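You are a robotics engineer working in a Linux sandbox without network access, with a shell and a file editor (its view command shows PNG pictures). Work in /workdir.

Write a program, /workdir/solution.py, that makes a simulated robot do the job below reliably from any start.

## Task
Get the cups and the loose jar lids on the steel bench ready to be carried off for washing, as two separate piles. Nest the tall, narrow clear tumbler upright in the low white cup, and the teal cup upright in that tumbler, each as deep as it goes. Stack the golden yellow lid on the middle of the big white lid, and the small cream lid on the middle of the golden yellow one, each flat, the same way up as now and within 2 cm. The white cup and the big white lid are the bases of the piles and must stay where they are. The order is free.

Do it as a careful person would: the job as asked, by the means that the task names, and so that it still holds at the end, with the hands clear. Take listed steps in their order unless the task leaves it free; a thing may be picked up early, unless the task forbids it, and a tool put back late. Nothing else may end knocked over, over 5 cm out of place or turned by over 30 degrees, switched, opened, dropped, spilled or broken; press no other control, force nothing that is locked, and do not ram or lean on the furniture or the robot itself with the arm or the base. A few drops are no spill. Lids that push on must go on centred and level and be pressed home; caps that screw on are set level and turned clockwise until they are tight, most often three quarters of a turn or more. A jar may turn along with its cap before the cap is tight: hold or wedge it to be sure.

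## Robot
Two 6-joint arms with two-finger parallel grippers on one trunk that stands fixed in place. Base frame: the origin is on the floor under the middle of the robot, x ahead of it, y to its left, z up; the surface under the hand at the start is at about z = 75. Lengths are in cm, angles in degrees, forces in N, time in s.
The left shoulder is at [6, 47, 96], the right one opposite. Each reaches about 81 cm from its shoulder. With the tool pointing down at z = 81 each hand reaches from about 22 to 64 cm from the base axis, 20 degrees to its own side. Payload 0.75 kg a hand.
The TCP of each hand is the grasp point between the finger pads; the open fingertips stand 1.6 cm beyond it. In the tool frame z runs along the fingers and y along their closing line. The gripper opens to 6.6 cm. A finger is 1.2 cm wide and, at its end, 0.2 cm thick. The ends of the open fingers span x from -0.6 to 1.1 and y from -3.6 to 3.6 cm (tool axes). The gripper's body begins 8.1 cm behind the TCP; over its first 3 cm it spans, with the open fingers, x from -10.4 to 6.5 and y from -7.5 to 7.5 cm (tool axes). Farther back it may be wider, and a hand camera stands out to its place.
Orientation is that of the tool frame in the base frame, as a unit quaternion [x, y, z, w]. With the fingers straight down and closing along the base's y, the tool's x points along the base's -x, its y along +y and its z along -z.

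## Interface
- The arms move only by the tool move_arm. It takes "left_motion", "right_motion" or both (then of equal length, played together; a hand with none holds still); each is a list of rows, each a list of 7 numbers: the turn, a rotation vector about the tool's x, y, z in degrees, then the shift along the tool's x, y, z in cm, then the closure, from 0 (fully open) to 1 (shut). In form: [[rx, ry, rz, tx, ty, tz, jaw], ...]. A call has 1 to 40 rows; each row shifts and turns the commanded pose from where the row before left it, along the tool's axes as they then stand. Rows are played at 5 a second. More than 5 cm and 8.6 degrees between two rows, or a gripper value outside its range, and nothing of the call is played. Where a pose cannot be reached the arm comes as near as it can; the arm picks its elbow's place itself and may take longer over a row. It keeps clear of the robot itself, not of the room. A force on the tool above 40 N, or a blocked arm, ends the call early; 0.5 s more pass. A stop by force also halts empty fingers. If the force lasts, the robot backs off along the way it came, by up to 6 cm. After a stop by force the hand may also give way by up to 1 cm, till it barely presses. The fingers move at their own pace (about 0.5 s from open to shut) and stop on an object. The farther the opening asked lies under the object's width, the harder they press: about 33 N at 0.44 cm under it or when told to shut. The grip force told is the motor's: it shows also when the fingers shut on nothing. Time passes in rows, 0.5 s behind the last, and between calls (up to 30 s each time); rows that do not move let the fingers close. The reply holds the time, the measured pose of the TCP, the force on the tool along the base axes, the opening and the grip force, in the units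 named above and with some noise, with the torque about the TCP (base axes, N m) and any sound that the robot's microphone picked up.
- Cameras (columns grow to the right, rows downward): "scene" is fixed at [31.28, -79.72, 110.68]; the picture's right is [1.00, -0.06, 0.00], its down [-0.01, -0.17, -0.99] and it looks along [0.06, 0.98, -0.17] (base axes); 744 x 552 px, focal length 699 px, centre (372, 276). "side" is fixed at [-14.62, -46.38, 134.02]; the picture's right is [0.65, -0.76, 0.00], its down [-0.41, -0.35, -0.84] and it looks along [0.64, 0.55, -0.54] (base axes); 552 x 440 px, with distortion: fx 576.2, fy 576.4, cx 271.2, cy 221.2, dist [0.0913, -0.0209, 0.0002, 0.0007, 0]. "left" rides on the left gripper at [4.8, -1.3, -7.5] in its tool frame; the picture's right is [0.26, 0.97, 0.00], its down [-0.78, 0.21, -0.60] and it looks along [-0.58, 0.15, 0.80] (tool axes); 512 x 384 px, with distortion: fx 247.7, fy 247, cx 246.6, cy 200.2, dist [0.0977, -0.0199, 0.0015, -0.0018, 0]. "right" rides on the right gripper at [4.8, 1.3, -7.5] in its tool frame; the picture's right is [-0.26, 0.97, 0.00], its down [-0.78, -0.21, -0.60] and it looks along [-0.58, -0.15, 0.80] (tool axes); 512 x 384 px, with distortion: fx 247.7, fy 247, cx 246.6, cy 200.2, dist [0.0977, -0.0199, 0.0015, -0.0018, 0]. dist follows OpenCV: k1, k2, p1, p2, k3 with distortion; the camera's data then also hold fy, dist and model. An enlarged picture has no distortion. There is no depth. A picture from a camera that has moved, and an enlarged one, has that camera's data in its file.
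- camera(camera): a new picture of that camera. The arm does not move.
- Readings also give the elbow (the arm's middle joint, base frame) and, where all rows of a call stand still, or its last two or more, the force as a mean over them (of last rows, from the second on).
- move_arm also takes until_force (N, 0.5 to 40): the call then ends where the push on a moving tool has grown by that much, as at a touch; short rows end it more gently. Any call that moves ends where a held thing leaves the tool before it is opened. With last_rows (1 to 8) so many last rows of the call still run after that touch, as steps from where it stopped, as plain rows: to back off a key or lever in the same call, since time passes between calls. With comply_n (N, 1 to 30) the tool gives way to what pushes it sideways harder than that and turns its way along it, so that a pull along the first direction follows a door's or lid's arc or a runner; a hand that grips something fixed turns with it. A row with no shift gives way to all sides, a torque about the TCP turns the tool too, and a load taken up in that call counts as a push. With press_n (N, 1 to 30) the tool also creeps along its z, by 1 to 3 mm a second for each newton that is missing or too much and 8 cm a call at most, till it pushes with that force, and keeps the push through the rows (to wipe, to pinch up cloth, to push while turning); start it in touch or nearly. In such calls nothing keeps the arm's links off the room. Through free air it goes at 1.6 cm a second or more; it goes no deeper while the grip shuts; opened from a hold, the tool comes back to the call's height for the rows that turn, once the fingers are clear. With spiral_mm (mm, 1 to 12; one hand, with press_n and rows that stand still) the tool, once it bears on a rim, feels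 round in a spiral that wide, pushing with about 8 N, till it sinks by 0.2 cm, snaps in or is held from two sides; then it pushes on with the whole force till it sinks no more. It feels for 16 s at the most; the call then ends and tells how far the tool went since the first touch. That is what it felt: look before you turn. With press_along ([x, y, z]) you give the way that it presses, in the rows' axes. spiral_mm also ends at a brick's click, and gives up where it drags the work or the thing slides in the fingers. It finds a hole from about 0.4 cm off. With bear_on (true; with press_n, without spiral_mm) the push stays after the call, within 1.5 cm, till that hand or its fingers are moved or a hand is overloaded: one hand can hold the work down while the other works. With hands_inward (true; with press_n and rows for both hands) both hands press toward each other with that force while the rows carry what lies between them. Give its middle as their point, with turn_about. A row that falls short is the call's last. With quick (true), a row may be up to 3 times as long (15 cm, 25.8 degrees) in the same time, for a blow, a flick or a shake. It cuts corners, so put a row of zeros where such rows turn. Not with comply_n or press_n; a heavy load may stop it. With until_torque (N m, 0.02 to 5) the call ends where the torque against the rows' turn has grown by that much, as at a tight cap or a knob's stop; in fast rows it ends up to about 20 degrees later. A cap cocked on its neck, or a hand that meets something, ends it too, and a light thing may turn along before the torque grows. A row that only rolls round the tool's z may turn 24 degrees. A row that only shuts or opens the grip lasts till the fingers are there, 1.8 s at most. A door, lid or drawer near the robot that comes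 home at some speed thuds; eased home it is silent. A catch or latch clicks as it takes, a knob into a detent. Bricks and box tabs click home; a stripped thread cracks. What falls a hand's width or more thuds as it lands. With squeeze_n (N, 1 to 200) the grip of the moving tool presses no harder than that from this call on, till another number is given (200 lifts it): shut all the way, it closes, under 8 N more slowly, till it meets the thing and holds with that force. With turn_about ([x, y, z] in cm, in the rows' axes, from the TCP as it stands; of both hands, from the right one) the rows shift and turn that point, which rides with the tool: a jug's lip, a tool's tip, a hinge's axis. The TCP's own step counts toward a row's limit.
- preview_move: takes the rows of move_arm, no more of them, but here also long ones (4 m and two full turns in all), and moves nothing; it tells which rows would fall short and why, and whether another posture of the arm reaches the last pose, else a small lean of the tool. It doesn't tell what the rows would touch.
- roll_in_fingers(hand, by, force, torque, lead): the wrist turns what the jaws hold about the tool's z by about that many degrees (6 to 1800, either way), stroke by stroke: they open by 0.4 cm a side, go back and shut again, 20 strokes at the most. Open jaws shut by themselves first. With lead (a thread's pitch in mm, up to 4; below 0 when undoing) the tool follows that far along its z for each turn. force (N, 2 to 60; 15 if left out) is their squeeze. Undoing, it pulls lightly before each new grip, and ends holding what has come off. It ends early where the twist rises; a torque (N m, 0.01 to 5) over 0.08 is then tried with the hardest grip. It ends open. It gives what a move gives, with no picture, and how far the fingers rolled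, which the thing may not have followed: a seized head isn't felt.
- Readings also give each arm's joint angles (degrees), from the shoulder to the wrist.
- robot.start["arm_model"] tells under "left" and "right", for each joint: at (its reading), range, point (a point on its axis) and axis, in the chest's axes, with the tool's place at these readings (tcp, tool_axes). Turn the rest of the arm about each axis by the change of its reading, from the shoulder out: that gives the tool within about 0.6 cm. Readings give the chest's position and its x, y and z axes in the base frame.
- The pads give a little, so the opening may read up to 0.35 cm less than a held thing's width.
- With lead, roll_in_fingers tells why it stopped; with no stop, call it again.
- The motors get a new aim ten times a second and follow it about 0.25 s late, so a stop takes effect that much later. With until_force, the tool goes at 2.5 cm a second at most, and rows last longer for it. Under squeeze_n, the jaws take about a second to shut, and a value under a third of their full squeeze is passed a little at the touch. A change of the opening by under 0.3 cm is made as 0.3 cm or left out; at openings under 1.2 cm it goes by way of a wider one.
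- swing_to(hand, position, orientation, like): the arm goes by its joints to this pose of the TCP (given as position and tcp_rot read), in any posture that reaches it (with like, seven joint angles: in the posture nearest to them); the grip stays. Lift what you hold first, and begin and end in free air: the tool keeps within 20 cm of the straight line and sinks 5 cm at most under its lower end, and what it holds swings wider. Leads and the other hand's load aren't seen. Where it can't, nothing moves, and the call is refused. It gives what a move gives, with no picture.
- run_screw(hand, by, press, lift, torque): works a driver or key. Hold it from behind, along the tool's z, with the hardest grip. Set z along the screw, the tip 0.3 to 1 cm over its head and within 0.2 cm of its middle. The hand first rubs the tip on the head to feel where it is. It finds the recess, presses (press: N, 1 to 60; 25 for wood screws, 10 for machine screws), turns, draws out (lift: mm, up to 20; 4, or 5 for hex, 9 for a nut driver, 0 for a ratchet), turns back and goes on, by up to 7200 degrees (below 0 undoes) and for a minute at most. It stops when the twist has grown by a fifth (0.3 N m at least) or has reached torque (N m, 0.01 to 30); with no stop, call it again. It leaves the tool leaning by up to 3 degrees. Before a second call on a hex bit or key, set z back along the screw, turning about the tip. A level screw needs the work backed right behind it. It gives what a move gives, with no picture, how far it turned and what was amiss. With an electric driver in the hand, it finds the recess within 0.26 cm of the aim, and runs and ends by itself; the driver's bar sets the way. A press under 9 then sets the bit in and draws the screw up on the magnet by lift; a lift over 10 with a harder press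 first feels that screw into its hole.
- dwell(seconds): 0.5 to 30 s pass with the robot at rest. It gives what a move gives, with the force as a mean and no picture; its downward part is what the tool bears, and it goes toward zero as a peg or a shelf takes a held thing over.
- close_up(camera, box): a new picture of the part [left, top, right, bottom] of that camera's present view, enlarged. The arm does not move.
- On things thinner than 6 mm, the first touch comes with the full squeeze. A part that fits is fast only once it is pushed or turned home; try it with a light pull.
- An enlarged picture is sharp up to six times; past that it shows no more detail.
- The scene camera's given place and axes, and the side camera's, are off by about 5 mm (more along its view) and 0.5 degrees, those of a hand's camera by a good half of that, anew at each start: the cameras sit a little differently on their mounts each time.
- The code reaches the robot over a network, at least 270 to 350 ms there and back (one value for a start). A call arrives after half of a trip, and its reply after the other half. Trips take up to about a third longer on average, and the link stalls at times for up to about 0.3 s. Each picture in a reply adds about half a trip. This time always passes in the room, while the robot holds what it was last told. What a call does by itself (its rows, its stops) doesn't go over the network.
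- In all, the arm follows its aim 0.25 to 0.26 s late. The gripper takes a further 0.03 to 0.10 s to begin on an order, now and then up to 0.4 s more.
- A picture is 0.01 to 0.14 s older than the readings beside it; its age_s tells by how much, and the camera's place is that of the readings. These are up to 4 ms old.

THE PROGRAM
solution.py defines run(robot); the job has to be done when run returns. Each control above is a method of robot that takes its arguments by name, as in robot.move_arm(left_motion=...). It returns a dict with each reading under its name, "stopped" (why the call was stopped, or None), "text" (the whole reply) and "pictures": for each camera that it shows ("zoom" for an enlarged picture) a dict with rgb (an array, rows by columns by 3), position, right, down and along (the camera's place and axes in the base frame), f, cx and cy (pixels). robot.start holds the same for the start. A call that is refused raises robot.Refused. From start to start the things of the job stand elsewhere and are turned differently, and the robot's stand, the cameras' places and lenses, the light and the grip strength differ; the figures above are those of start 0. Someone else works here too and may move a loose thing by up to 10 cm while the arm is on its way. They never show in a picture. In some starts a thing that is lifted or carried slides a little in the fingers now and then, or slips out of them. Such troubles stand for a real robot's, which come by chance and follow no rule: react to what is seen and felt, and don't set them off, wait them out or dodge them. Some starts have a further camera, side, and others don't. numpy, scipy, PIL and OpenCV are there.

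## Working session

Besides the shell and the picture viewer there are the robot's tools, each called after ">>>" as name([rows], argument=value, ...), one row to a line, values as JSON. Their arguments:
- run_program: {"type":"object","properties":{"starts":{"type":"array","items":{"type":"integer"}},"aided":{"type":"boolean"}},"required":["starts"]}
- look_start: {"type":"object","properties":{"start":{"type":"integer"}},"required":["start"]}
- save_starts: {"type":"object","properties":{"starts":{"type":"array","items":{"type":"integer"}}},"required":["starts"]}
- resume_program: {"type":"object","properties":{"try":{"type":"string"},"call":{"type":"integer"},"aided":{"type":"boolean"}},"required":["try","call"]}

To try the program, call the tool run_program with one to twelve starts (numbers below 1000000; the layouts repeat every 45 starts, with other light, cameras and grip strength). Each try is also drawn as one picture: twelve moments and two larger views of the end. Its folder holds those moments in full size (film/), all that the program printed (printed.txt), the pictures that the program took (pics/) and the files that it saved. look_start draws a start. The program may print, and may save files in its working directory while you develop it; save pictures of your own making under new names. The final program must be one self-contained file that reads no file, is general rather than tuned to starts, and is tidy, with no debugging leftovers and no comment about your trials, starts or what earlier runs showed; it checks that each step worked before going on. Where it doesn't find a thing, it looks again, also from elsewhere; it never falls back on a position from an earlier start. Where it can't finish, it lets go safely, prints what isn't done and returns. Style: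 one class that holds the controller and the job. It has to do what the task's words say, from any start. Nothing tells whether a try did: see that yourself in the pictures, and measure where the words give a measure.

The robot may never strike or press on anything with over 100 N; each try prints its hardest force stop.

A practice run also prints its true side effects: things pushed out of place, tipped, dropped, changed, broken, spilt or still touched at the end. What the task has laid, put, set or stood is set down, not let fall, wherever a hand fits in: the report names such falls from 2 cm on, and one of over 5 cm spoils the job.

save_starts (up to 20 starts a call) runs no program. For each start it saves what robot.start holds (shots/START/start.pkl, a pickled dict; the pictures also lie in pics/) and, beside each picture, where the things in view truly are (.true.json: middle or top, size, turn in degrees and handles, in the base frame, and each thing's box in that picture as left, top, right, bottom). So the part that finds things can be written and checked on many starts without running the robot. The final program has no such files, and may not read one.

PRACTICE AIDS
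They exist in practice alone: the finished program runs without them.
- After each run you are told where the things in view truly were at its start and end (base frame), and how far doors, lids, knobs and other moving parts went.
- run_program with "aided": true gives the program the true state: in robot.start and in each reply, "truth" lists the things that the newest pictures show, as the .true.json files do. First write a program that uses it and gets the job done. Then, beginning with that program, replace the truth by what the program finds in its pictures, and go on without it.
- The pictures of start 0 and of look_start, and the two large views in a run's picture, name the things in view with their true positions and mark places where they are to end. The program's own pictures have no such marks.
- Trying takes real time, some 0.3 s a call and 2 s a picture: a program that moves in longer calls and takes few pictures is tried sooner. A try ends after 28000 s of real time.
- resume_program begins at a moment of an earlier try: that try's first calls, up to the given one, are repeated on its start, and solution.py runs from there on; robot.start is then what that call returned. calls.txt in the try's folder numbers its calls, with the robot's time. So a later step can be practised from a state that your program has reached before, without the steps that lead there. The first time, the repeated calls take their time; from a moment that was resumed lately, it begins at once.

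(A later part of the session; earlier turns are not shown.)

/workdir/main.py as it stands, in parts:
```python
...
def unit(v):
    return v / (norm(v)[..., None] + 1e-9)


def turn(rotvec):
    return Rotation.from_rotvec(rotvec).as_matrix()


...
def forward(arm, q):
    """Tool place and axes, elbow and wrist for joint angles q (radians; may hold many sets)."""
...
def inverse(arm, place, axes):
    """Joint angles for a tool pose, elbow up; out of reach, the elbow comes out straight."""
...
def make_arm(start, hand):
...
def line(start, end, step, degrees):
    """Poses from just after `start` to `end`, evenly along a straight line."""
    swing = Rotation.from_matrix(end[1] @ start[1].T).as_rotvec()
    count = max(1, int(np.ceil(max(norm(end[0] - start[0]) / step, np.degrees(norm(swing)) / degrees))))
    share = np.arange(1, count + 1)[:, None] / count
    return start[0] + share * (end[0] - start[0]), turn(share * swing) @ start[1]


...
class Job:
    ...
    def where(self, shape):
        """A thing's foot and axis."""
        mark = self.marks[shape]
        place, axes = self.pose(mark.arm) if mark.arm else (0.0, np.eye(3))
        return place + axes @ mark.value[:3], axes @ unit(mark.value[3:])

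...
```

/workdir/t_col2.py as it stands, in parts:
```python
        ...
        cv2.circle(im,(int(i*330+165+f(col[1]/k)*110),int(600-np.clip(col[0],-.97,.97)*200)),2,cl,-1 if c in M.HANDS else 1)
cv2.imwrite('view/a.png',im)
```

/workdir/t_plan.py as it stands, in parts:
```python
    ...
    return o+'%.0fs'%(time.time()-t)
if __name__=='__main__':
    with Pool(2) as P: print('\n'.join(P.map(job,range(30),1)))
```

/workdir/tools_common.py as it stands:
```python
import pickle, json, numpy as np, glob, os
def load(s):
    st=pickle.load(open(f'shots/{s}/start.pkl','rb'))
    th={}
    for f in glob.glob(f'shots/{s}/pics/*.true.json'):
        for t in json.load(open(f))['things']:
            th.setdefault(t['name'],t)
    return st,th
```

>>> run_program(starts=[1,2,3,7,8,15], aided=true)

```text
start 1: the program ran to its end; ended at 276 s after 149 calls; force stops 0; side effects: none; picture: runs/008_start1/film.png
truly, at the start (base frame, cm): tooth glass middle [43.5, -16.0, 80.3], turned 180.0 degrees; weighing cup middle [30.5, -8.4, 78.0], turned -92.0 degrees; rinsing cup middle [54.4, -6.8, 79.3], turned 118.0 degrees; day cream lid middle [49.0, 5.0, 75.6], turned 90.0 degrees; night cream lid middle [37.0, 7.0, 75.6], turned 90.0 degrees; eye balm lid middle [45.0, 15.0, 75.6], turned 90.0 degrees; shoe polisher switch middle [53.5, 28.0, 85.0], slid to 0.0 (shut 0.0, open 2.2); polishing brush middle [63.0, 9.3, 87.0], turned to -0.0 degrees (shut 0.0, open 360.0); shoe polisher middle [63.0, 24.0, 85.0], turned -90.0 degrees; shoe dryer middle [53.5, -37.0, 87.5], turned -90.0 degrees
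truly, at the end (base frame, cm): tooth glass middle [30.7, -8.2, 80.7], turned -179.0 degrees; weighing cup middle [30.5, -8.4, 78.0], turned -92.0 degrees; rinsing cup middle [30.7, -8.2, 83.1], turned 109.0 degrees; day cream lid middle [37.0, 6.8, 76.9], turned 89.0 degrees; night cream lid middle [37.0, 7.0, 75.6], turned 90.0 degrees; eye balm lid middle [37.1, 6.6, 78.2], turned 90.0 degrees; shoe polisher switch middle [53.5, 28.0, 85.0], slid to 0.0 (shut 0.0, open 2.2); shoe polisher middle [63.0, 24.0, 85.0], turned -90.0 degrees; left ankle boot middle [37.0, 57.0, 84.3], turned 90.0 degrees; shoe dryer middle [53.5, -37.0, 87.5], turned -90.0 degrees; shoe dryer start button middle [64.7, -47.0, 89.0], slid to -0.0 (shut 0.0, open 0.3); polishing brush middle [63.0, 9.3, 87.0], turned to -0.0 degrees (shut 0.0, open 360.0)
truly, parts that move: shoe polisher switch slides from 0 (shut) to 22 (open) mm: 0 at the start, 0 to 0 on the way, 0 at the end; polishing brush turns from 0 (shut) to 360 (open) degrees: -0 at the start, -0 to -0 on the way, -0 at the end; dehumidifier switch slides from 0 (shut) to 20 (open) mm: 0 at the start, 0 to 0 on the way, 0 at the end; shoe dryer start button slides from 0 (shut) to 3 (open) mm: -0 at the start, -0 to -0 on the way, -0 at the end

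start 2: the program ran to its end; ended at 291 s after 150 calls; force stops 0; side effects: none; picture: runs/008_start2/film.png
truly, at the start (base frame, cm): tooth glass middle [47.8, -20.5, 80.3], turned -179.0 degrees; weighing cup middle [32.7, -18.3, 78.0], turned 70.0 degrees; rinsing cup middle [60.6, -21.2, 79.3], turned -69.0 degrees; day cream lid middle [49.0, -5.0, 75.6], turned 90.0 degrees; night cream lid middle [37.0, -3.0, 75.6], turned 90.0 degrees; eye balm lid middle [45.0, 5.0, 75.6], turned 90.0 degrees; shoe polisher switch middle [53.5, 18.0, 85.0], slid to 0.0 (shut 0.0, open 2.2); polishing brush middle [63.0, -0.7, 87.0], turned to -0.0 degrees (shut 0.0, open 360.0); shoe polisher middle [63.0, 14.0, 85.0], turned -90.0 degrees; left ankle boot middle [37.0, 47.0, 84.3], turned 90.0 degrees
truly, at the end (base frame, cm): tooth glass middle [32.8, -17.9, 80.7], turned 177.0 degrees; weighing cup middle [32.7, -18.2, 78.0], turned 70.0 degrees; rinsing cup middle [32.8, -17.9, 83.1], turned -44.0 degrees; day cream lid middle [37.0, -2.8, 76.9], turned 90.0 degrees; night cream lid middle [36.9, -2.9, 75.6], turned 90.0 degrees; eye balm lid middle [37.1, -2.7, 78.2], turned 90.0 degrees; left ankle boot middle [37.0, 47.0, 84.3], turned 90.0 degrees; shoe polisher switch middle [53.5, 18.0, 85.0], slid to 0.0 (shut 0.0, open 2.2); shoe polisher middle [63.0, 14.0, 85.0], turned -90.0 degrees; shoe dryer middle [53.5, -47.0, 87.5], turned -90.0 degrees
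truly, parts that move: shoe polisher switch slides from 0 (shut) to 22 (open) mm: 0 at the start, 0 to 0 on the way, 0 at the end; polishing brush turns from 0 (shut) to 360 (open) degrees: -0 at the start, -0 to -0 on the way, -0 at the end

start 3: the program ran to its end; ended at 277 s after 148 calls; force stops 0; side effects: none; picture: runs/008_start3/film.png
truly, at the start (base frame, cm): tooth glass middle [51.8, -20.0, 80.3], turned -91.0 degrees; weighing cup middle [30.3, -17.3, 78.0], turned -22.0 degrees; rinsing cup middle [44.2, -10.6, 79.3], turned 171.0 degrees; day cream lid middle [44.0, 0.0, 75.6], turned 90.0 degrees; night cream lid middle [32.0, 2.0, 75.6], turned 90.0 degrees; eye balm lid middle [40.0, 10.0, 75.6], turned 90.0 degrees; shoe polisher switch middle [48.5, 23.0, 85.0], slid to 0.0 (shut 0.0, open 2.2); polishing brush middle [58.0, 4.3, 87.0], turned to -0.0 degrees (shut 0.0, open 360.0); shoe dryer middle [48.5, -42.0, 87.5], turned -90.0 degrees; shoe polisher middle [58.0, 19.0, 85.0], turned -90.0 degrees; shoe dryer start button middle [59.7, -52.0, 89.0], slid to -0.0 (shut 0.0, open 0.3)
truly, at the end (base frame, cm): tooth glass middle [30.3, -17.4, 80.7], turned -80.0 degrees; weighing cup middle [30.3, -17.3, 78.0], turned -23.0 degrees; rinsing cup middle [30.3, -17.4, 83.9], turned 160.0 degrees; day cream lid middle [31.9, 1.9, 76.9], turned 90.0 degrees; night cream lid middle [32.0, 2.0, 75.6], turned 90.0 degrees; eye balm lid middle [31.9, 1.8, 78.2], turned 89.0 degrees; shoe polisher switch middle [48.5, 23.0, 85.0], slid to 0.0 (shut 0.0, open 2.2); left ankle boot middle [32.0, 52.0, 84.3], turned 90.0 degrees; shoe polisher middle [58.0, 19.0, 85.0], turned -90.0 degrees; dehumidifier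 switch middle [51.5, 55.0, 108.0], slid to 0.0 (shut 0.0, open 2.0); shoe dryer middle [48.5, -42.0, 87.5], turned -90.0 degrees; polishing brush middle [58.0, 4.3, 87.0], turned to -0.0 degrees (shut 0.0, open 360.0)
truly, parts that move: shoe polisher switch slides from 0 (shut) to 22 (open) mm: 0 at the start, 0 to 0 on the way, 0 at the end; polishing brush turns from 0 (shut) to 360 (open) degrees: -0 at the start, -0 to -0 on the way, -0 at the end; shoe dryer start button slides from 0 (shut) to 3 (open) mm: -0 at the start, -0 to -0 on the way, -0 at the end; dehumidifier switch slides from 0 (shut) to 20 (open) mm: 0 at the start, 0 to 0 on the way, 0 at the end

start 7: the program ran to its end; ended at 272 s after 148 calls; force stops 0; side effects: none; picture: runs/008_start7/film.png
truly, at the start (base frame, cm): tooth glass middle [62.0, -15.6, 80.3], turned 79.0 degrees; weighing cup middle [30.9, -16.8, 78.0], turned 94.0 degrees; rinsing cup middle [62.2, -4.6, 79.3], turned 91.0 degrees; day cream lid middle [49.0, 5.0, 75.6], turned 90.0 degrees; night cream lid middle [37.0, 7.0, 75.6], turned 90.0 degrees; eye balm lid middle [45.0, 15.0, 75.6], turned 90.0 degrees; shoe polisher switch middle [53.5, 28.0, 85.0], slid to 0.0 (shut 0.0, open 2.2); polishing brush middle [63.0, 9.3, 87.0], turned to -0.0 degrees (shut 0.0, open 360.0); shoe polisher middle [63.0, 24.0, 85.0], turned -90.0 degrees
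truly, at the end (base frame, cm): tooth glass middle [30.8, -17.0, 80.7], turned 79.0 degrees; weighing cup middle [30.9, -16.8, 78.0], turned 94.0 degrees; rinsing cup middle [58.8, -13.7, 79.3], turned 91.0 degrees; day cream lid middle [36.9, 7.0, 76.9], turned 90.0 degrees; night cream lid middle [37.0, 7.0, 75.6], turned 90.0 degrees; eye balm lid middle [36.6, 6.9, 78.2], turned 90.0 degrees; shoe polisher switch middle [53.5, 28.0, 85.0], slid to 0.0 (shut 0.0, open 2.2); left ankle boot middle [37.0, 57.0, 84.3], turned 90.0 degrees; shoe polisher middle [63.0, 24.0, 85.0], turned -90.0 degrees; shoe dryer middle [53.5, -37.0, 87.5], turned -90.0 degrees; polishing brush middle [63.0, 9.3, 87.0], turned to -0.0 degrees (shut 0.0, open 360.0); dehumidifier switch middle [56.5, 60.0, 108.0], slid to 0.0 (shut 0.0, open 2.0)
truly, parts that move: shoe polisher switch slides from 0 (shut) to 22 (open) mm: 0 at the start, 0 to 0 on the way, 0 at the end; polishing brush turns from 0 (shut) to 360 (open) degrees: -0 at the start, -0 to -0 on the way, -0 at the end; dehumidifier switch slides from 0 (shut) to 20 (open) mm: 0 at the start, 0 to 0 on the way, 0 at the end

start 8: the program ran to its end; ended at 286 s after 154 calls; force stops 0; side effects: none; picture: runs/008_start8/film.png
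truly, at the start (base frame, cm): tooth glass middle [49.0, -11.3, 80.3], turned 0.0 degrees; weighing cup middle [36.6, -10.1, 78.0], turned -72.0 degrees; rinsing cup middle [59.7, -5.0, 79.3], turned -30.0 degrees; day cream lid middle [49.0, 0.0, 75.6], turned 90.0 degrees; night cream lid middle [37.0, 2.0, 75.6], turned 90.0 degrees; eye balm lid middle [45.0, 10.0, 75.6], turned 90.0 degrees; shoe polisher switch middle [53.5, 23.0, 85.0], slid to 0.0 (shut 0.0, open 2.2); polishing brush middle [63.0, 4.3, 87.0], turned to -0.0 degrees (shut 0.0, open 360.0); shoe polisher middle [63.0, 19.0, 85.0], turned -90.0 degrees
truly, at the end (base frame, cm): tooth glass middle [36.7, -10.4, 80.7], turned 3.0 degrees; weighing cup middle [36.6, -10.1, 78.0], turned -72.0 degrees; rinsing cup middle [36.7, -10.4, 83.1], turned -27.0 degrees; day cream lid middle [37.0, 1.7, 76.9], turned 89.0 degrees; night cream lid middle [37.1, 1.9, 75.6], turned 90.0 degrees; eye balm lid middle [36.7, 1.8, 78.2], turned 89.0 degrees; shoe polisher switch middle [53.5, 23.0, 85.0], slid to 0.0 (shut 0.0, open 2.2); left ankle boot middle [37.0, 52.0, 84.3], turned 90.0 degrees; dehumidifier switch middle [56.5, 55.0, 108.0], slid to 0.0 (shut 0.0, open 2.0); shoe polisher middle [63.0, 19.0, 85.0], turned -90.0 degrees; shoe dryer middle [53.5, -42.0, 87.5], turned -90.0 degrees; shoe dryer start button middle [64.7, -52.0, 89.0], slid to -0.0 (shut 0.0, open 0.3)
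truly, parts that move: shoe polisher switch slides from 0 (shut) to 22 (open) mm: 0 at the start, 0 to 0 on the way, 0 at the end; polishing brush turns from 0 (shut) to 360 (open) degrees: -0 at the start, -0 to -0 on the way, -0 at the end; dehumidifier switch slides from 0 (shut) to 20 (open) mm: 0 at the start, 0 to 0 on the way, 0 at the end; shoe dryer start button slides from 0 (shut) to 3 (open) mm: -0 at the start, -0 to -0 on the way, -0 at the end

start 15: the program ran to its end; ended at 279 s after 151 calls; force stops 0; side effects: none; picture: runs/008_start15/film.png
truly, at the start (base frame, cm): tooth glass middle [43.5, -19.9, 80.3], turned 8.0 degrees; weighing cup middle [30.7, -8.0, 78.0], turned -93.0 degrees; rinsing cup middle [53.8, -22.2, 79.3], turned -101.0 degrees; day cream lid middle [44.0, 0.0, 75.6], turned 90.0 degrees; night cream lid middle [32.0, 2.0, 75.6], turned 90.0 degrees; eye balm lid middle [40.0, 10.0, 75.6], turned 90.0 degrees; polishing brush middle [58.0, 4.3, 87.0], turned to -0.0 degrees (shut 0.0, open 360.0); shoe polisher switch middle [48.5, 23.0, 85.0], slid to 0.0 (shut 0.0, open 2.2); shoe polisher middle [58.0, 19.0, 85.0], turned -90.0 degrees; shoe dryer middle [48.5, -42.0, 87.5], turned -90.0 degrees; shoe dryer start button middle [59.7, -52.0, 89.0], slid to -0.0 (shut 0.0, open 0.3)
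truly, at the end (base frame, cm): tooth glass middle [30.7, -8.4, 80.7], turned 0.0 degrees; weighing cup middle [30.7, -8.0, 78.0], turned -93.0 degrees; rinsing cup middle [30.7, -8.4, 83.0], turned -108.0 degrees; day cream lid middle [32.0, 1.8, 76.9], turned 45.0 degrees; night cream lid middle [32.0, 2.0, 75.6], turned 90.0 degrees; eye balm lid middle [32.1, 1.6, 78.2], turned 91.0 degrees; shoe polisher switch middle [48.5, 23.0, 85.0], slid to 0.0 (shut 0.0, open 2.2); left ankle boot middle [32.0, 52.0, 84.3], turned 90.0 degrees; shoe polisher middle [58.0, 19.0, 85.0], turned -90.0 degrees; dehumidifier switch middle [51.5, 55.0, 108.0], slid to 0.0 (shut 0.0, open 2.0); shoe dryer middle [48.5, -42.0, 87.5], turned -90.0 degrees; shoe dryer start button middle [59.7, -52.0, 89.0], slid to -0.0 (shut 0.0, open 0.3); polishing brush middle [58.0, 4.3, 87.0], turned to -0.0 degrees (shut 0.0, open 360.0)
truly, parts that move: polishing brush turns from 0 (shut) to 360 (open) degrees: -0 at the start, -0 to -0 on the way, -0 at the end; shoe polisher switch slides from 0 (shut) to 22 (open) mm: 0 at the start, 0 to 0 on the way, 0 at the end; shoe dryer start button slides from 0 (shut) to 3 (open) mm: -0 at the start, -0 to -0 on the way, -0 at the end; dehumidifier switch slides from 0 (shut) to 20 (open) mm: 0 at the start, 0 to 0 on the way, 0 at the end
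```

```bash
cd /workdir && ls runs | tail -8 && grep -v -e "  drive" runs/008_start7/log.txt | sed -n '/TAKE teal/,$p' | cut -c1-200 | head -70
```

```text
006_start7
007_start0
008_start1
008_start15
008_start2
008_start3
008_start7
008_start8
114   205 TAKE teal cup right 3.00 36.70 34.98 [4.53 2.98 6.97]
114   205  travel left [ 28.    18.86 107.  ] 6.00
115   210  travel right [61.52 -9.31 91.4 ] 6.00
120   216   follow teal cup scene:0.86/1.00 right:0.94/0.75 left:0.78/0.97 side:0.57/0.74
120   216   follow white cup scene:0.73/1.00 side:0.69/1.00
120   216   follow white lid scene:0.78/0.86 side:0.70/1.00
120   216   follow cream lid scene:0.91/1.00 side:0.84/1.00
120   216   follow clear tumbler scene:0.87/0.74 side:0.76/0.76
120   216  == look teal cu err[ 0.05 -0.44 -0.06] tilt 0.0/0 z75.0 yaw 91.0
124   227  grip right 1.00 0.00 20.50 [-25.7, -16.8, 1.7]
129   229   follow teal cup scene:0.29/0.71! right:0.26/0.30! left:0.17/0.80! side:0.39/0.27!
129   229   follow white cup scene:0.73/1.00 side:0.69/1.00
129   229   follow white lid scene:0.81/0.85 side:0.77/0.74
129   229   follow cream lid scene:0.90/1.00 side:0.78/0.48
129   229   follow clear tumbler scene:0.88/0.74 side:0.76/0.76
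129   229  == look teal cu err[3.31 8.54 0.57] tilt 0.9/0 z75.0 yaw 91.0 rel36 -17 w0.0 grip[4.63 2.99 7.15]
129   229 PUT teal cup 3.00 0.06
134   239   follow teal cup scene:0.25/0.55! right:0.33/0.40! left:0.23/0.61! side:0.27/0.69!
134   239   follow white cup scene:0.73/1.00 left:0.75/0.41 side:0.66/1.00
134   239   follow white lid scene:0.78/0.85 right:0.60/0.40 side:0.68/1.00
134   239   follow cream lid scene:0.91/1.00 right:0.89/0.56 side:0.81/1.00
134   239   follow clear tumbler scene:0.83/0.56 left:0.82/0.60 side:0.77/0.57
134   239  == look teal cu err[-28.26  -3.64  12.46] tilt 0.6/0 z75.0 yaw 91.0 rel36 -2 w0.0 grip[4.63 2.99 7.15] | clear t err[-0.03 -0.27 -0.07] tilt 0.0/0 z75.4 yaw 78.0
134   239  off [-0.12 -0.03  0.83]
140   254  grip right 0.70 1.99 0.10 [-0.4, -4.1, -0.1]
146   259   follow teal cup scene:0.60/1.00 right:0.80/0.45 left:0.67/0.76 side:0.52/0.93
146   259   follow white cup scene:0.82/0.81 left:0.79/0.27 side:0.79/0.80
146   259   follow white lid scene:0.73/0.86 side:0.64/1.00
146   259   follow cream lid scene:0.88/1.00 side:0.80/1.00
146   259  == look teal cu err[-28.25  -3.58   2.38] tilt 0.8/0 z75.0 yaw 91.0 | clear t err[-0.14 -0.27 -0.06] tilt 0.0/0 z75.4 yaw 79.0
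146   259  travel right [ 28. -34. 107.] 6.00
147   270  travel left [ 28.  25. 107.] 6.00
148   272 cpu 88.63
148   272 scene [0. 0. 0. 0. 0. 0.] [ 0.37  0.95 -0.21] [-0.28  0.04  0.76]
148   272 right [-0.81 -0.11 -0.21  1.18  1.83  1.32] [ 0.13 -0.1   0.41] [-0.1   0.05 -0.03]
148   272 left [ 0.52 -0.16 -0.18 -2.82 -0.91 -0.54] [ 0.29 -0.04 -0.3 ] [-0.25  0.06  0.01]
148   272 side [0. 0. 0. 0. 0. 0.] [-0.44 -0.45  0.03] [0.05 0.19 0.52]
```

```bash
cd /workdir && for s in 1 2 3 8 15; do echo "--- $s"; grep -e TAKE -e rel36 -e " off" -e STOP -e TEXT -e shifted -e "NOT F" -e fixtures -e "grip right 1" runs/008_start$s/log.txt | sed -e 's/ | .*//' | grep -v -e golden -e cream | cut -c1-170; done
```

```text
--- 1
 20    33 fixtures [65.  26.5 85. ] [ 63.  -38.5  94.5] [[63.0, 24.0, 85.0], [53.5, -37.0, 87.5]] cpu 64.86
 43    91 NOT FOUND white lid
 43    91  off [-0.05  0.07  0.26]
 72   141  off [-0.09 -0.18  0.58]
 84   159 TAKE clear tumbler right 3.00 39.89 0.04 [-0.   -3.27 10.1 ]
 93   181  grip right 1.00 0.32 26.80 [-10.0, -10.2, 1.8]
 98   183  == look clear t err[-0.4   0.07  0.07] tilt 3.2/3 z75.3 yaw -179.0 rel36 -3 w0.31 grip[ 0.06 -2.92 10.28]
103   191  == look clear t err[-0.37  0.09  0.03] tilt 0.4/0 z82.0 yaw -180.0 rel36 -4 w0.31 grip[-0.02 -2.84 10.31]
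103   191  off [ 0.03 -0.09  0.27]
115   212 TAKE teal cup right 3.00 39.99 14.98 [ 2.04 -2.98  8.3 ]
127   236  grip right 1.00 0.24 26.80 [15.1, 13.9, -0.5]
132   238  == look teal cu err[-0.27  0.22 -0.05] tilt 1.5/2 z77.6 yaw 111.0 rel36 -1 w0.24 grip[ 1.82 -2.85  7.53]
137   247  == look teal cu err[-0.31  0.17  0.07] tilt 1.1/1 z88.2 yaw 110.0 rel36 -2 w0.24 grip[ 1.79 -2.81  7.5 ]
137   247  off [-0.02  0.03  1.6 ]
--- 2
 20    34 fixtures [65.5 14.5 85. ] [ 62.5 -48.   94.5] [[63.0, 14.0, 85.0], None] cpu 63.79
 29    84  grip right 1.00 5.41 21.50 [-2.9, -3.7, 2.2]
 43    93 NOT FOUND white lid
 43    93  off [-0.2   0.08  0.44]
 76   152  off [0.   0.06 0.65]
 85   166 TAKE clear tumbler right 3.00 31.96 0.04 [-0.   -3.27 10.1 ]
 97   196  grip right 1.00 0.26 22.10 [6.8, 3.8, 2.3]
102   199  == look clear t err[ 0.36 -0.1   0.06] tilt 4.0/4 z75.5 yaw 176.0 rel36 -0 w0.24 grip[ 0.43 -2.53 10.34]
107   206  == look clear t err[0.46 0.   0.02] tilt 0.3/0 z82.4 yaw 176.0 rel36 -0 w0.24 grip[ 0.39 -2.55 10.37]
107   206  off [0.02 0.06 0.66]
116   222 TAKE teal cup right 3.00 24.95 10.02 [1.37 2.98 8.47]
128   249  grip right 1.00 0.33 22.30 [-7.2, -2.7, -5.4]
133   252  == look teal cu err[ 0.35 -0.26  0.03] tilt 3.2/3 z77.5 yaw -53.0 rel36 -6 w0.33 grip[1.71 2.61 7.63]
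138   261  == look teal cu err[ 0.43 -0.01  0.04] tilt 0.9/1 z87.9 yaw -53.0 rel36 -5 w0.33 grip[1.65 2.53 7.63]
138   261  off [0.27 0.1  1.29]
--- 3
 20    34 fixtures [60.5 21.  85. ] [ 57.5 -43.   94.5] [[58.0, 19.0, 85.0], [48.5, -42.0, 87.5]] cpu 63.17
 44    96 NOT FOUND white lid
 44    96  off [-0.1   0.06  0.21]
 75   146  off [-0.03  0.09  0.41]
 84   159 TAKE clear tumbler right 3.00 30.24 0.02 [-0.    3.27 10.1 ]
 93   182  grip right 1.00 0.26 33.10 [6.8, 3.8, 3.5]
 98   185  == look clear t err[ 0.   -0.13 -0.08] tilt 1.9/2 z75.3 yaw -79.0 rel36 -1 w0.26 grip[ 0.59  3.15 10.03]
103   193  == look clear t err[ 0.13 -0.06 -0.03] tilt 0.5/1 z82.1 yaw -79.0 rel36 -1 w0.26 grip[ 0.57  3.09 10.07]
103   193  off [0.12 0.05 0.31]
114   213 TAKE teal cup right 3.00 43.45 0.03 [ 0.   -2.98  8.6 ]
126   238  grip right 1.00 0.38 33.10 [4.8, 4.3, 0.4]
131   240  == look teal cu err[ 0.06 -0.05  0.01] tilt 0.8/1 z76.6 yaw 161.0 rel36 9 w0.38 grip[ 0.37 -2.83  8.38]
136   248  == look teal cu err[ 0.04 -0.03  0.01] tilt 0.9/1 z87.9 yaw 161.0 rel36 10 w0.38 grip[ 0.39 -2.78  8.39]
136   248  off [-0.05 -0.05  1.27]
--- 8
 20    33 fixtures [65. 21. 85.] [ 62.5 -43.   94.5] [[63.0, 19.0, 85.0], [53.5, -42.0, 87.5]] cpu 66.93
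 44    94 NOT FOUND white lid
 44    94  off [-0.11  0.13  0.42]
 78   150  off [ 0.21 -0.01  0.8 ]
 87   164 TAKE clear tumbler right 3.00 39.55 0.01 [ 0.    3.27 10.1 ]
 99   194  grip right 1.00 0.23 33.20 [18.7, 13.2, 5.0]
104   196  == look clear t err[-0.49 -0.52 -0.02] tilt 3.4/4 z75.5 yaw 3.0 rel36 -0 w0.23 grip[ 0.24  2.67 10.41]
109   203  == look clear t err[-0.35 -0.4  -0.03] tilt 0.3/0 z82.3 yaw 3.0 rel36 -0 w0.23 grip[ 0.21  2.61 10.49]
109   203  off [ 0.   -0.2   0.51]
119   219 TAKE teal cup right 3.00 22.94 24.97 [3.34 2.98 7.77]
131   244  grip right 1.00 0.47 32.70 [-8.5, -6.5, -0.6]
136   246  == look teal cu err[-0.45 -0.42 -0.09] tilt 3.6/4 z75.9 yaw -26.0 rel36 -13 w0.43 grip[3.44 2.5  7.84]
141   255  == look teal cu err[-0.46 -0.49 -0.01] tilt 0.9/1 z87.8 yaw -25.0 rel36 -11 w0.43 grip[3.45 2.44 7.93]
141   255  off [ 0.17 -0.15  1.25]
--- 15
 20    33 fixtures [61.  20.5 85. ] [ 58.5 -43.   94.5] [[58.0, 19.0, 85.0], [48.5, -42.0, 87.5]] cpu 64.48
 45    97 NOT FOUND white lid
 45    97  off [-0.06 -0.18  0.42]
 75   145  off [0.02 0.2  0.65]
 85   160 TAKE clear tumbler right 3.00 35.65 0.01 [ 0.   -3.27 10.1 ]
 97   187  grip right 1.00 0.24 27.90 [5.2, 3.8, 5.1]
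102   190  == look clear t err[-0.19 -0.33 -0.1 ] tilt 2.5/3 z75.6 yaw 0.0 rel36 0 w0.22 grip[ 0.42 -2.98 10.31]
107   198  == look clear t err[-0.1  -0.12  0.02] tilt 0.9/1 z82.0 yaw 0.0 rel36 1 w0.22 grip[ 0.33 -2.77 10.42]
107   198  off [-0.22 -0.02  0.28]
120   213 NOT FOUND teal cup
120   213 TAKE teal cup right 3.00 27.27 0.13 [ 0.   -2.98  8.6 ]
131   240  grip right 1.00 0.36 28.00 [12.4, 6.7, 0.2]
136   242  == look teal cu err[-0.35 -0.3  -0.05] tilt 1.9/1 z76.7 yaw -108.0 rel36 9 w0.36 grip[ 0.57 -2.76  8.82]
141   252  == look teal cu err[-0.14 -0.19  0.05] tilt 0.6/1 z87.4 yaw -108.0 rel36 9 w0.36 grip[ 0.48 -2.69  9.05]
141   252  off [0.06 0.13 0.79]
```

```bash
cd /workdir && cat > t_drive.py <<'E'
import pickle,glob,sys,numpy as np, main as M
import matplotlib
E
python3 -c "import matplotlib" 2>&1 | tail -1; cat > t_drive.py <<'E'
import pickle,glob,sys,numpy as np, cv2, main as M
from tools_common import load
np.set_printoptions(precision=2,suppress=True,linewidth=200)
st,_=load(0); A={h:M.make_arm(st,h) for h in M.HANDS}
rows=[]
for k,f in enumerate(sorted(glob.glob(sys.argv[1]+'/drives.pkl'))):
    for i,d in enumerate(pickle.load(open(f,'rb'))):
        if i<2 or not d['free']: continue
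        a=A[d['hand']]; q=d['read']; p,R,el,wr=M.forward(a,q); path=np.r_[d['before'][None],d['path']]
        # length of the last monotone run per joint
        run=np.zeros(6)
        for j in range(6):
            for s in np.diff(path[:,j])[::-1]:
                if s*d['way'][j]<-2e-4: break
                run[j]+=abs(s)
        u=M.unit((wr-a.shoulder)*[1,1,0])
        rows.append(dict(k=k,hand=d['hand'],push=np.degrees(d['aims'][-1]-q),rest=np.degrees(d['rest']-q),way=d['way'],run=np.degrees(run),moved=np.degrees(q-d['before']),
            speed=np.degrees(np.abs(path[-1]-path[-2])),r2=(wr+8*R[:,2]-a.shoulder)@u,r3=(wr+8*R[:,2]-el)@u,re=(el-a.shoulder)@u,r5=R[:,2]@u,held=d['held'],miss=np.degrees(q-d['path'][-1])))
def plot(x,y,c,lab,xr,yr):
    im=np.full((400,620,3),255,np.uint8); X=lambda v:int((v-xr[0])/(xr[1]-xr[0])*600+10); Y=lambda v:int(390-(v-yr[0])/(yr[1]-yr[0])*380)
    for g in np.arange(-4,4,.5): cv2.line(im,(0,Y(g)),(620,Y(g)),(220,220,220)); cv2.putText(im,f'{g}',(0,Y(g)),0,.35,(0,0,0))
    for a,b,cc in zip(x,y,c): cv2.circle(im,(X(a),Y(b)),3,cc,-1)
    cv2.putText(im,lab+str(xr),(60,14),0,.5,(0,0,0)); return im
cols=[(255,0,0),(0,160,0),(0,0,255),(0,180,220),(200,0,200),(0,0,0),(150,150,0),(100,100,255)]*3
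if __name__=='__main__':
  ims=[]
  for j,key,xr,yr in((1,'r2',(15,70),(-3.5,1.5)),(2,'r3',(5,45),(-2,1.2)),(4,'r5',(-.6,.8),(-1.2,1.2))):
    R=[r for r in rows if abs(r['moved'][j])>.4 and r['run'][j]>.5]
    ims.append(np.hstack([plot([r[key] for r in R],[r['push'][j] for r in R],[cols[r['k']] for r in R],f'push j{j} vs {key} by start',xr,yr),
      plot([min(r['speed'][j],3.9) for r in R],[r['push'][j] for r in R],[((0,0,255) if r['way'][j]>0 else (255,0,0)) if not r['held'] else (0,160,0) for r in R],'vs speed; red down; green held',(0,4),yr),
      plot([min(r['run'][j],20) for r in R],[r['push'][j] for r in R],[(0,0,255) if r['hand']=='left' else (255,0,0) for r in R],'vs run; red left',(0,20),yr)]))
  cv2.imwrite('view/a.png',np.vstack(ims))
E
python3 t_drive.py 'runs/008*'
```

```text
ModuleNotFoundError: No module named 'matplotlib'
```

View /workdir/view/a.png

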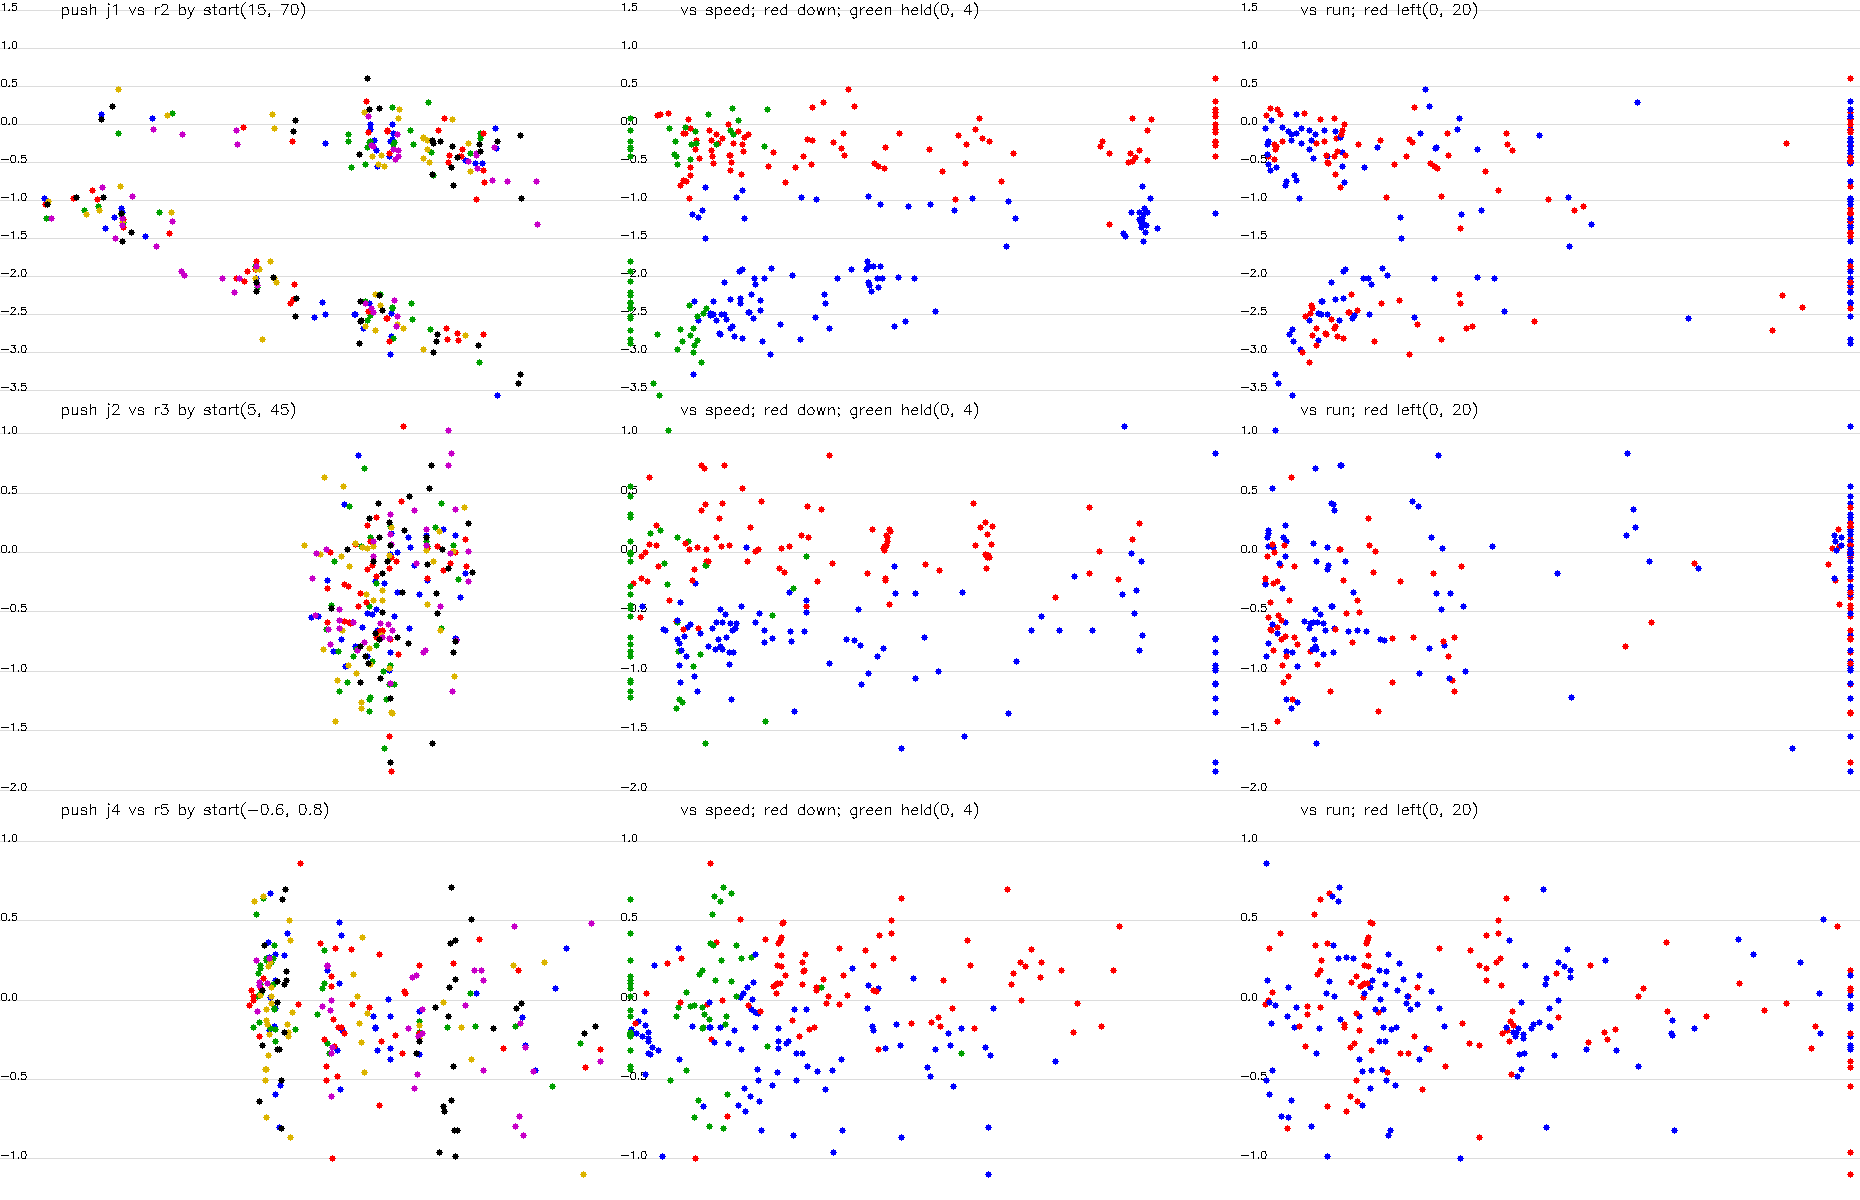

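```bash
cd /workdir && cat > t_drive2.py <<'E'
import pickle,glob,sys,numpy as np, main as M
from tools_common import load
np.set_printoptions(precision=2,suppress=True,linewidth=200)
st,_=load(0); A={h:M.make_arm(st,h) for h in M.HANDS}
J=[0,1,3,4,5,6]; D=[]
for k,f in enumerate(sorted(glob.glob(sys.argv[1]+'/drives.pkl'))):
    prev={}
    for i,d in enumerate(pickle.load(open(f,'rb'))):
        h=d['hand']; s=-1 if h=='left' else 1
        qj=np.array(d['reply'][h+'_joint angles'])[J]*[s,1,1,s,1,s]-[0,78.8,11.2,0,0,0]
        d['qj']=qj; d['k']=k; d['prev']=prev.get(h); prev[h]=qj; d['i']=i; D.append(d)
e=np.array([d['qj']-np.degrees(d['read']) for d in D]); b=np.array([d['qj'][2] for d in D])
for lo,hi in((15,35),(35,60),(60,150)): m=(b>lo)&(b<hi); print('bend',lo,hi,m.sum(),'mean',e[m].mean(0),'sd',e[m].std(0))
D=[d for d in D if d['i']>1 and d['free'] and d['prev'] is not None]
for j in range(6):
    X=[];y=[];K=[]
    for d in D:
        a=A[d['hand']]; q=np.radians(d['qj']); p,R,el,wr=M.forward(a,q); path=np.r_[d['before'][None],d['path']]; run=0
        for s in np.diff(path[:,j])[::-1]:
            if s*d['way'][j]<-2e-4: break
            run+=abs(s)
        if abs(d['qj'][j]-d['prev'][j])<.4 or np.degrees(run)<.5: continue
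        u=M.unit((wr-a.shoulder)*[1,1,0]); w=d['way'][j]
        r=((wr+8*R[:,2]-(a.shoulder if j==1 else el))@u)/(50 if j==1 else 30) if j in(1,2) else R[:,2]@u
        X.append([1,r,w,w*r,('clear tumbler' in d['held'])*r,('teal cup' in d['held'])*r]); y.append(np.degrees(d['aims'][-1][j])-d['qj'][j]); K.append((d['k'],d['hand']))
    X,y=np.array(X),np.array(y); c=np.linalg.lstsq(X,y,rcond=None)[0]; res=y-X@c
    g={k:res[[x==k for x in K]].mean() for k in set(K)}
    print(j,len(y),'const,r,way,way*r,tumbler,teal',c,'sd',res.std().round(2),'within run',(res-[g[k] for k in K]).std().round(2))
E
python3 t_drive2.py 'runs/008*'
```

```text
bend 15 35 22 mean [-0.   -0.   -0.03  0.01  0.08 -0.05] sd [0.03 0.09 0.18 0.06 0.14 0.08]
bend 35 60 109 mean [ 0.01 -0.02  0.01 -0.    0.05  0.01] sd [0.03 0.05 0.09 0.06 0.08 0.08]
bend 60 150 238 mean [ 0.   -0.02  0.01  0.01  0.06 -0.01] sd [0.05 0.05 0.06 0.09 0.08 0.11]
0 128 const,r,way,way*r,tumbler,teal [-0.   -0.1   0.14 -0.01  0.35  0.58] sd 0.18 within run 0.17
1 247 const,r,way,way*r,tumbler,teal [ 0.43 -1.84  0.39  0.79 -0.37 -0.13] sd 0.22 within run 0.21
2 231 const,r,way,way*r,tumbler,teal [-1.23  0.87  0.84 -0.47  0.07  0.16] sd 0.36 within run 0.35
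3 135 const,r,way,way*r,tumbler,teal [ 0.01  0.16  0.15 -0.04 -1.23 -0.71] sd 0.23 within run 0.2
4 231 const,r,way,way*r,tumbler,teal [-0.09 -0.13  0.21  0.02 -0.48 -0.23] sd 0.27 within run 0.26
5 145 const,r,way,way*r,tumbler,teal [-0.02 -0.19  0.21 -0.28  1.16  0.82] sd 0.27 within run 0.25
```

```bash
cd /workdir && cat >> t_drive2.py <<'E'
from scipy.optimize import least_squares
def feats(d):
    a=A[d['hand']]; q=np.radians(d['qj']); p,R,el,wr=M.forward(a,q); path=np.r_[d['before'][None],d['path']]; ok=np.zeros(6,bool)
    for j in range(6):
        run=0
        for s in np.diff(path[:,j])[::-1]:
            if s*d['way'][j]<-2e-4: break
            run+=abs(s)
        ok[j]=abs(d['qj'][j]-d['prev'][j])>.4 and np.degrees(run)>.5
    u=M.unit((wr-a.shoulder)*[1,1,0]); r=(wr+8*R[:,2]-a.shoulder)@u/50; w=d['way']
    pred=np.array([.14*w[0],.43-1.84*r+(.39+.79*r)*w[1],-.33+.35*w[2],.15*w[3],-.1+.21*w[4],.2*w[5]])
    return ok,pred
for key in sorted({(d['k'],d['hand']) for d in D}):
    E=[d for d in D if (d['k'],d['hand'])==key and not d['held']]; a=A[key[1]]; F=[feats(d) for d in E]
    ok=np.array([f[0] for f in F]); pred=np.array([f[1] for f in F]); P,R=M.forward(a,np.array([d['aims'][-1] for d in E]))[:2]; Q=np.array([d['qj'] for d in E])
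    def res(x):
        T=M.turn(np.radians(x[3:])); c=np.array([27,20*a.side,110]); return (np.degrees(M.inverse(a,(P-c)@T.T+c+x[:3],T@R))-Q-pred)
    r=least_squares(lambda x:np.r_[res(x)[ok],x*.1],np.zeros(6))
    sd=lambda e:np.array([np.sqrt((e[ok[:,j],j]**2).mean()) for j in range(6)])
    print(key,len(E),'before',sd(res(np.zeros(6))),'after',sd(res(r.x)),r.x)
    if key==(4,'right'): print(np.c_[np.where(ok,res(np.zeros(6)),np.nan),Q[:,2]])
E
python3 t_drive2.py 'runs/008*' | tail -n +10
```

```text
(0, 'left') 16 before [0.21 0.2  0.29 0.3  0.27 0.34] after [0.19 0.18 0.26 0.23 0.22 0.29] [ 0.02 -0.03 -0.08 -0.01  0.07  0.19]
(0, 'right') 19 before [0.09 0.19 0.36 0.15 0.31 0.17] after [0.08 0.2  0.34 0.11 0.22 0.18] [ 0.01  0.03  0.06 -0.04 -0.    0.03]
(1, 'left') 20 before [0.23 0.21 0.36 0.13 0.22 0.45] after [0.18 0.18 0.22 0.09 0.19 0.36] [-0.02  0.08 -0.01  0.05 -0.06 -0.13]
(1, 'right') 21 before [0.28 0.24 0.35 0.29 0.17 0.25] after [0.19 0.25 0.35 0.21 0.16 0.22] [-0.02  0.03 -0.07 -0.17  0.03  0.01]
(2, 'left') 15 before [0.1  0.2  0.15 0.22 0.17 0.15] after [0.11 0.15 0.15 0.11 0.18 0.12] [-0.    0.04  0.07 -0.02 -0.15  0.06]
(2, 'right') 26 before [0.22 0.24 0.59 0.19 0.4  0.27] after [0.23 0.22 0.53 0.22 0.37 0.28] [ 0.02 -0.04 -0.07 -0.2  -0.18  0.14]
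(3, 'left') 17 before [0.25 0.26 0.4  0.19 0.29 0.36] after [0.26 0.25 0.38 0.19 0.3  0.31] [ 0.02  0.04 -0.02  0.07 -0.12 -0.08]
(3, 'right') 19 before [0.21 0.12 0.14 0.29 0.18 0.34] after [0.14 0.12 0.14 0.18 0.16 0.24] [-0.01  0.03 -0.03 -0.17 -0.03  0.  ]
(4, 'left') 18 before [0.14 0.21 0.19 0.28 0.21 0.37] after [0.12 0.18 0.17 0.24 0.21 0.31] [-0.02  0.04  0.04 -0.16 -0.1  -0.02]
(4, 'right') 20 before [0.14 0.26 0.43 0.32 0.3  0.3 ] after [0.17 0.2  0.34 0.18 0.26 0.2 ] [ 0.08  0.02 -0.   -0.07 -0.14 -0.13]
[[  0.02   0.28  -0.39   0.08    nan  -0.07  48.4 ]
 [ -0.1   -0.11   0.12   0.15    nan  -0.18  81.8 ]
 [  0.08   0.05  -0.02   0.01   0.04  -0.09 101.6 ]
 [ -0.3   -0.15   0.31   0.73   0.    -0.71 113.8 ]
 [ -0.18  -0.2   -0.13   0.37  -0.16  -0.48 109.5 ]
 [  0.12   0.06  -0.21   0.14   0.    -0.03  38.3 ]
 [  0.04   0.17  -0.21    nan   0.17    nan  37.  ]
 [   nan  -0.27   0.24    nan  -0.22    nan  39.8 ]
 [   nan    nan    nan    nan    nan    nan  39.8 ]
 [   nan    nan    nan    nan    nan    nan  39.9 ]
 [   nan    nan    nan    nan    nan    nan  39.  ]
 [   nan  -0.2    0.09   0.3   -0.09  -0.45 109.  ]
 [  0.13  -0.3    0.07  -0.06   0.05   0.05 107.  ]
 [  0.03  -0.23   0.63   0.26  -0.29   0.01  39.7 ]
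 [   nan  -0.62   1.28    nan  -0.75    nan  26.5 ]
 [   nan  -0.26   0.69    nan  -0.7     nan  29.1 ]
 [   nan    nan    nan    nan    nan    nan  29.3 ]
 [   nan  -0.32   0.15   0.25   0.04  -0.21 122.5 ]
 [ -0.08  -0.18   0.08   0.39   0.13  -0.2  121.9 ]
 [  0.23  -0.24   0.16   0.37  -0.17  -0.06 119.2 ]]
(5, 'left') 20 before [0.15 0.25 0.34 0.25 0.27 0.25] after [0.15 0.25 0.34 0.21 0.27 0.23] [-0.04 -0.03  0.01 -0.07  0.09 -0.07]
(5, 'right') 22 before [0.25 0.26 0.38 0.34 0.37 0.39] after [0.24 0.26 0.3  0.34 0.28 0.39] [ 0.05  0.03 -0.02 -0.02 -0.01 -0.  ]
```

```bash
cd /workdir && cat >> t_drive2.py <<'E'
print('cartesian')
out=[]
for d in D:
    ok,pred=feats(d)
    if ok[1] and ok[2]:
        a=A[d['hand']]; q=np.degrees(d['aims'][-1])-pred; q=np.where(ok,q,np.degrees(d['read']))
        e=M.forward(a,d['read'])[0]-M.forward(a,np.radians(q))[0]; u=M.unit((M.forward(a,d['read'])[0]-a.shoulder)*[1,1,0])
        out.append([e@u,np.cross(M.UP,u)@e,e[2],d['way'][1],len(d['held']),d['k']*2+(d['hand']=='left'),d['qj'][2]])
out=np.array(out)
for w in(1,-1):
  for held in(0,1):
    m=(out[:,3]==w)&(out[:,4]==held)&(out[:,6]<70); print(w,held,m.sum(),out[m,:3].mean(0),out[m,:3].std(0),np.abs(out[m,:3]).max(0))
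m=(out[:,3]==1)&(out[:,4]==0)&(out[:,6]<70)
for k in range(12): print(k,out[m&(out[:,5]==k),2])
E
python3 t_drive2.py 'runs/008*' | sed -n '/cartesian/,$p'
```

```text
cartesian
1 0 73 [-0.04  0.   -0.02] [0.12 0.09 0.15] [0.43 0.33 0.5 ]
1 1 8 [-0.08  0.01 -0.1 ] [0.15 0.06 0.12] [0.27 0.1  0.38]
-1 0 17 [-0.03  0.   -0.07] [0.08 0.   0.13] [0.17 0.01 0.31]
-1 1 6 [-0.07 -0.   -0.23] [0.09 0.   0.21] [0.18 0.01 0.52]
0 [-0.07 -0.12  0.09  0.07  0.04]
1 [ 0.07 -0.03  0.09 -0.28  0.04 -0.09 -0.05]
2 [-0.2   0.03 -0.01 -0.  ]
3 [-0.27 -0.25 -0.03  0.07 -0.1   0.08]
4 [-0.21 -0.05  0.05  0.03  0.1  -0.12 -0.17  0.32 -0.16  0.25]
5 [ 0.03  0.22  0.06 -0.15]
6 [-0.36 -0.    0.09 -0.02  0.08  0.11 -0.13]
7 [-0.09  0.02 -0.11 -0.1 ]
8 [ 0.01 -0.08  0.05 -0.17  0.07 -0.07  0.1 ]
9 [-0.11 -0.11 -0.22 -0.07 -0.04 -0.16 -0.01]
10 [ 0.02  0.36 -0.33 -0.24  0.26  0.5  -0.18]
11 [ 0.07  0.04  0.07 -0.08  0.09]
```

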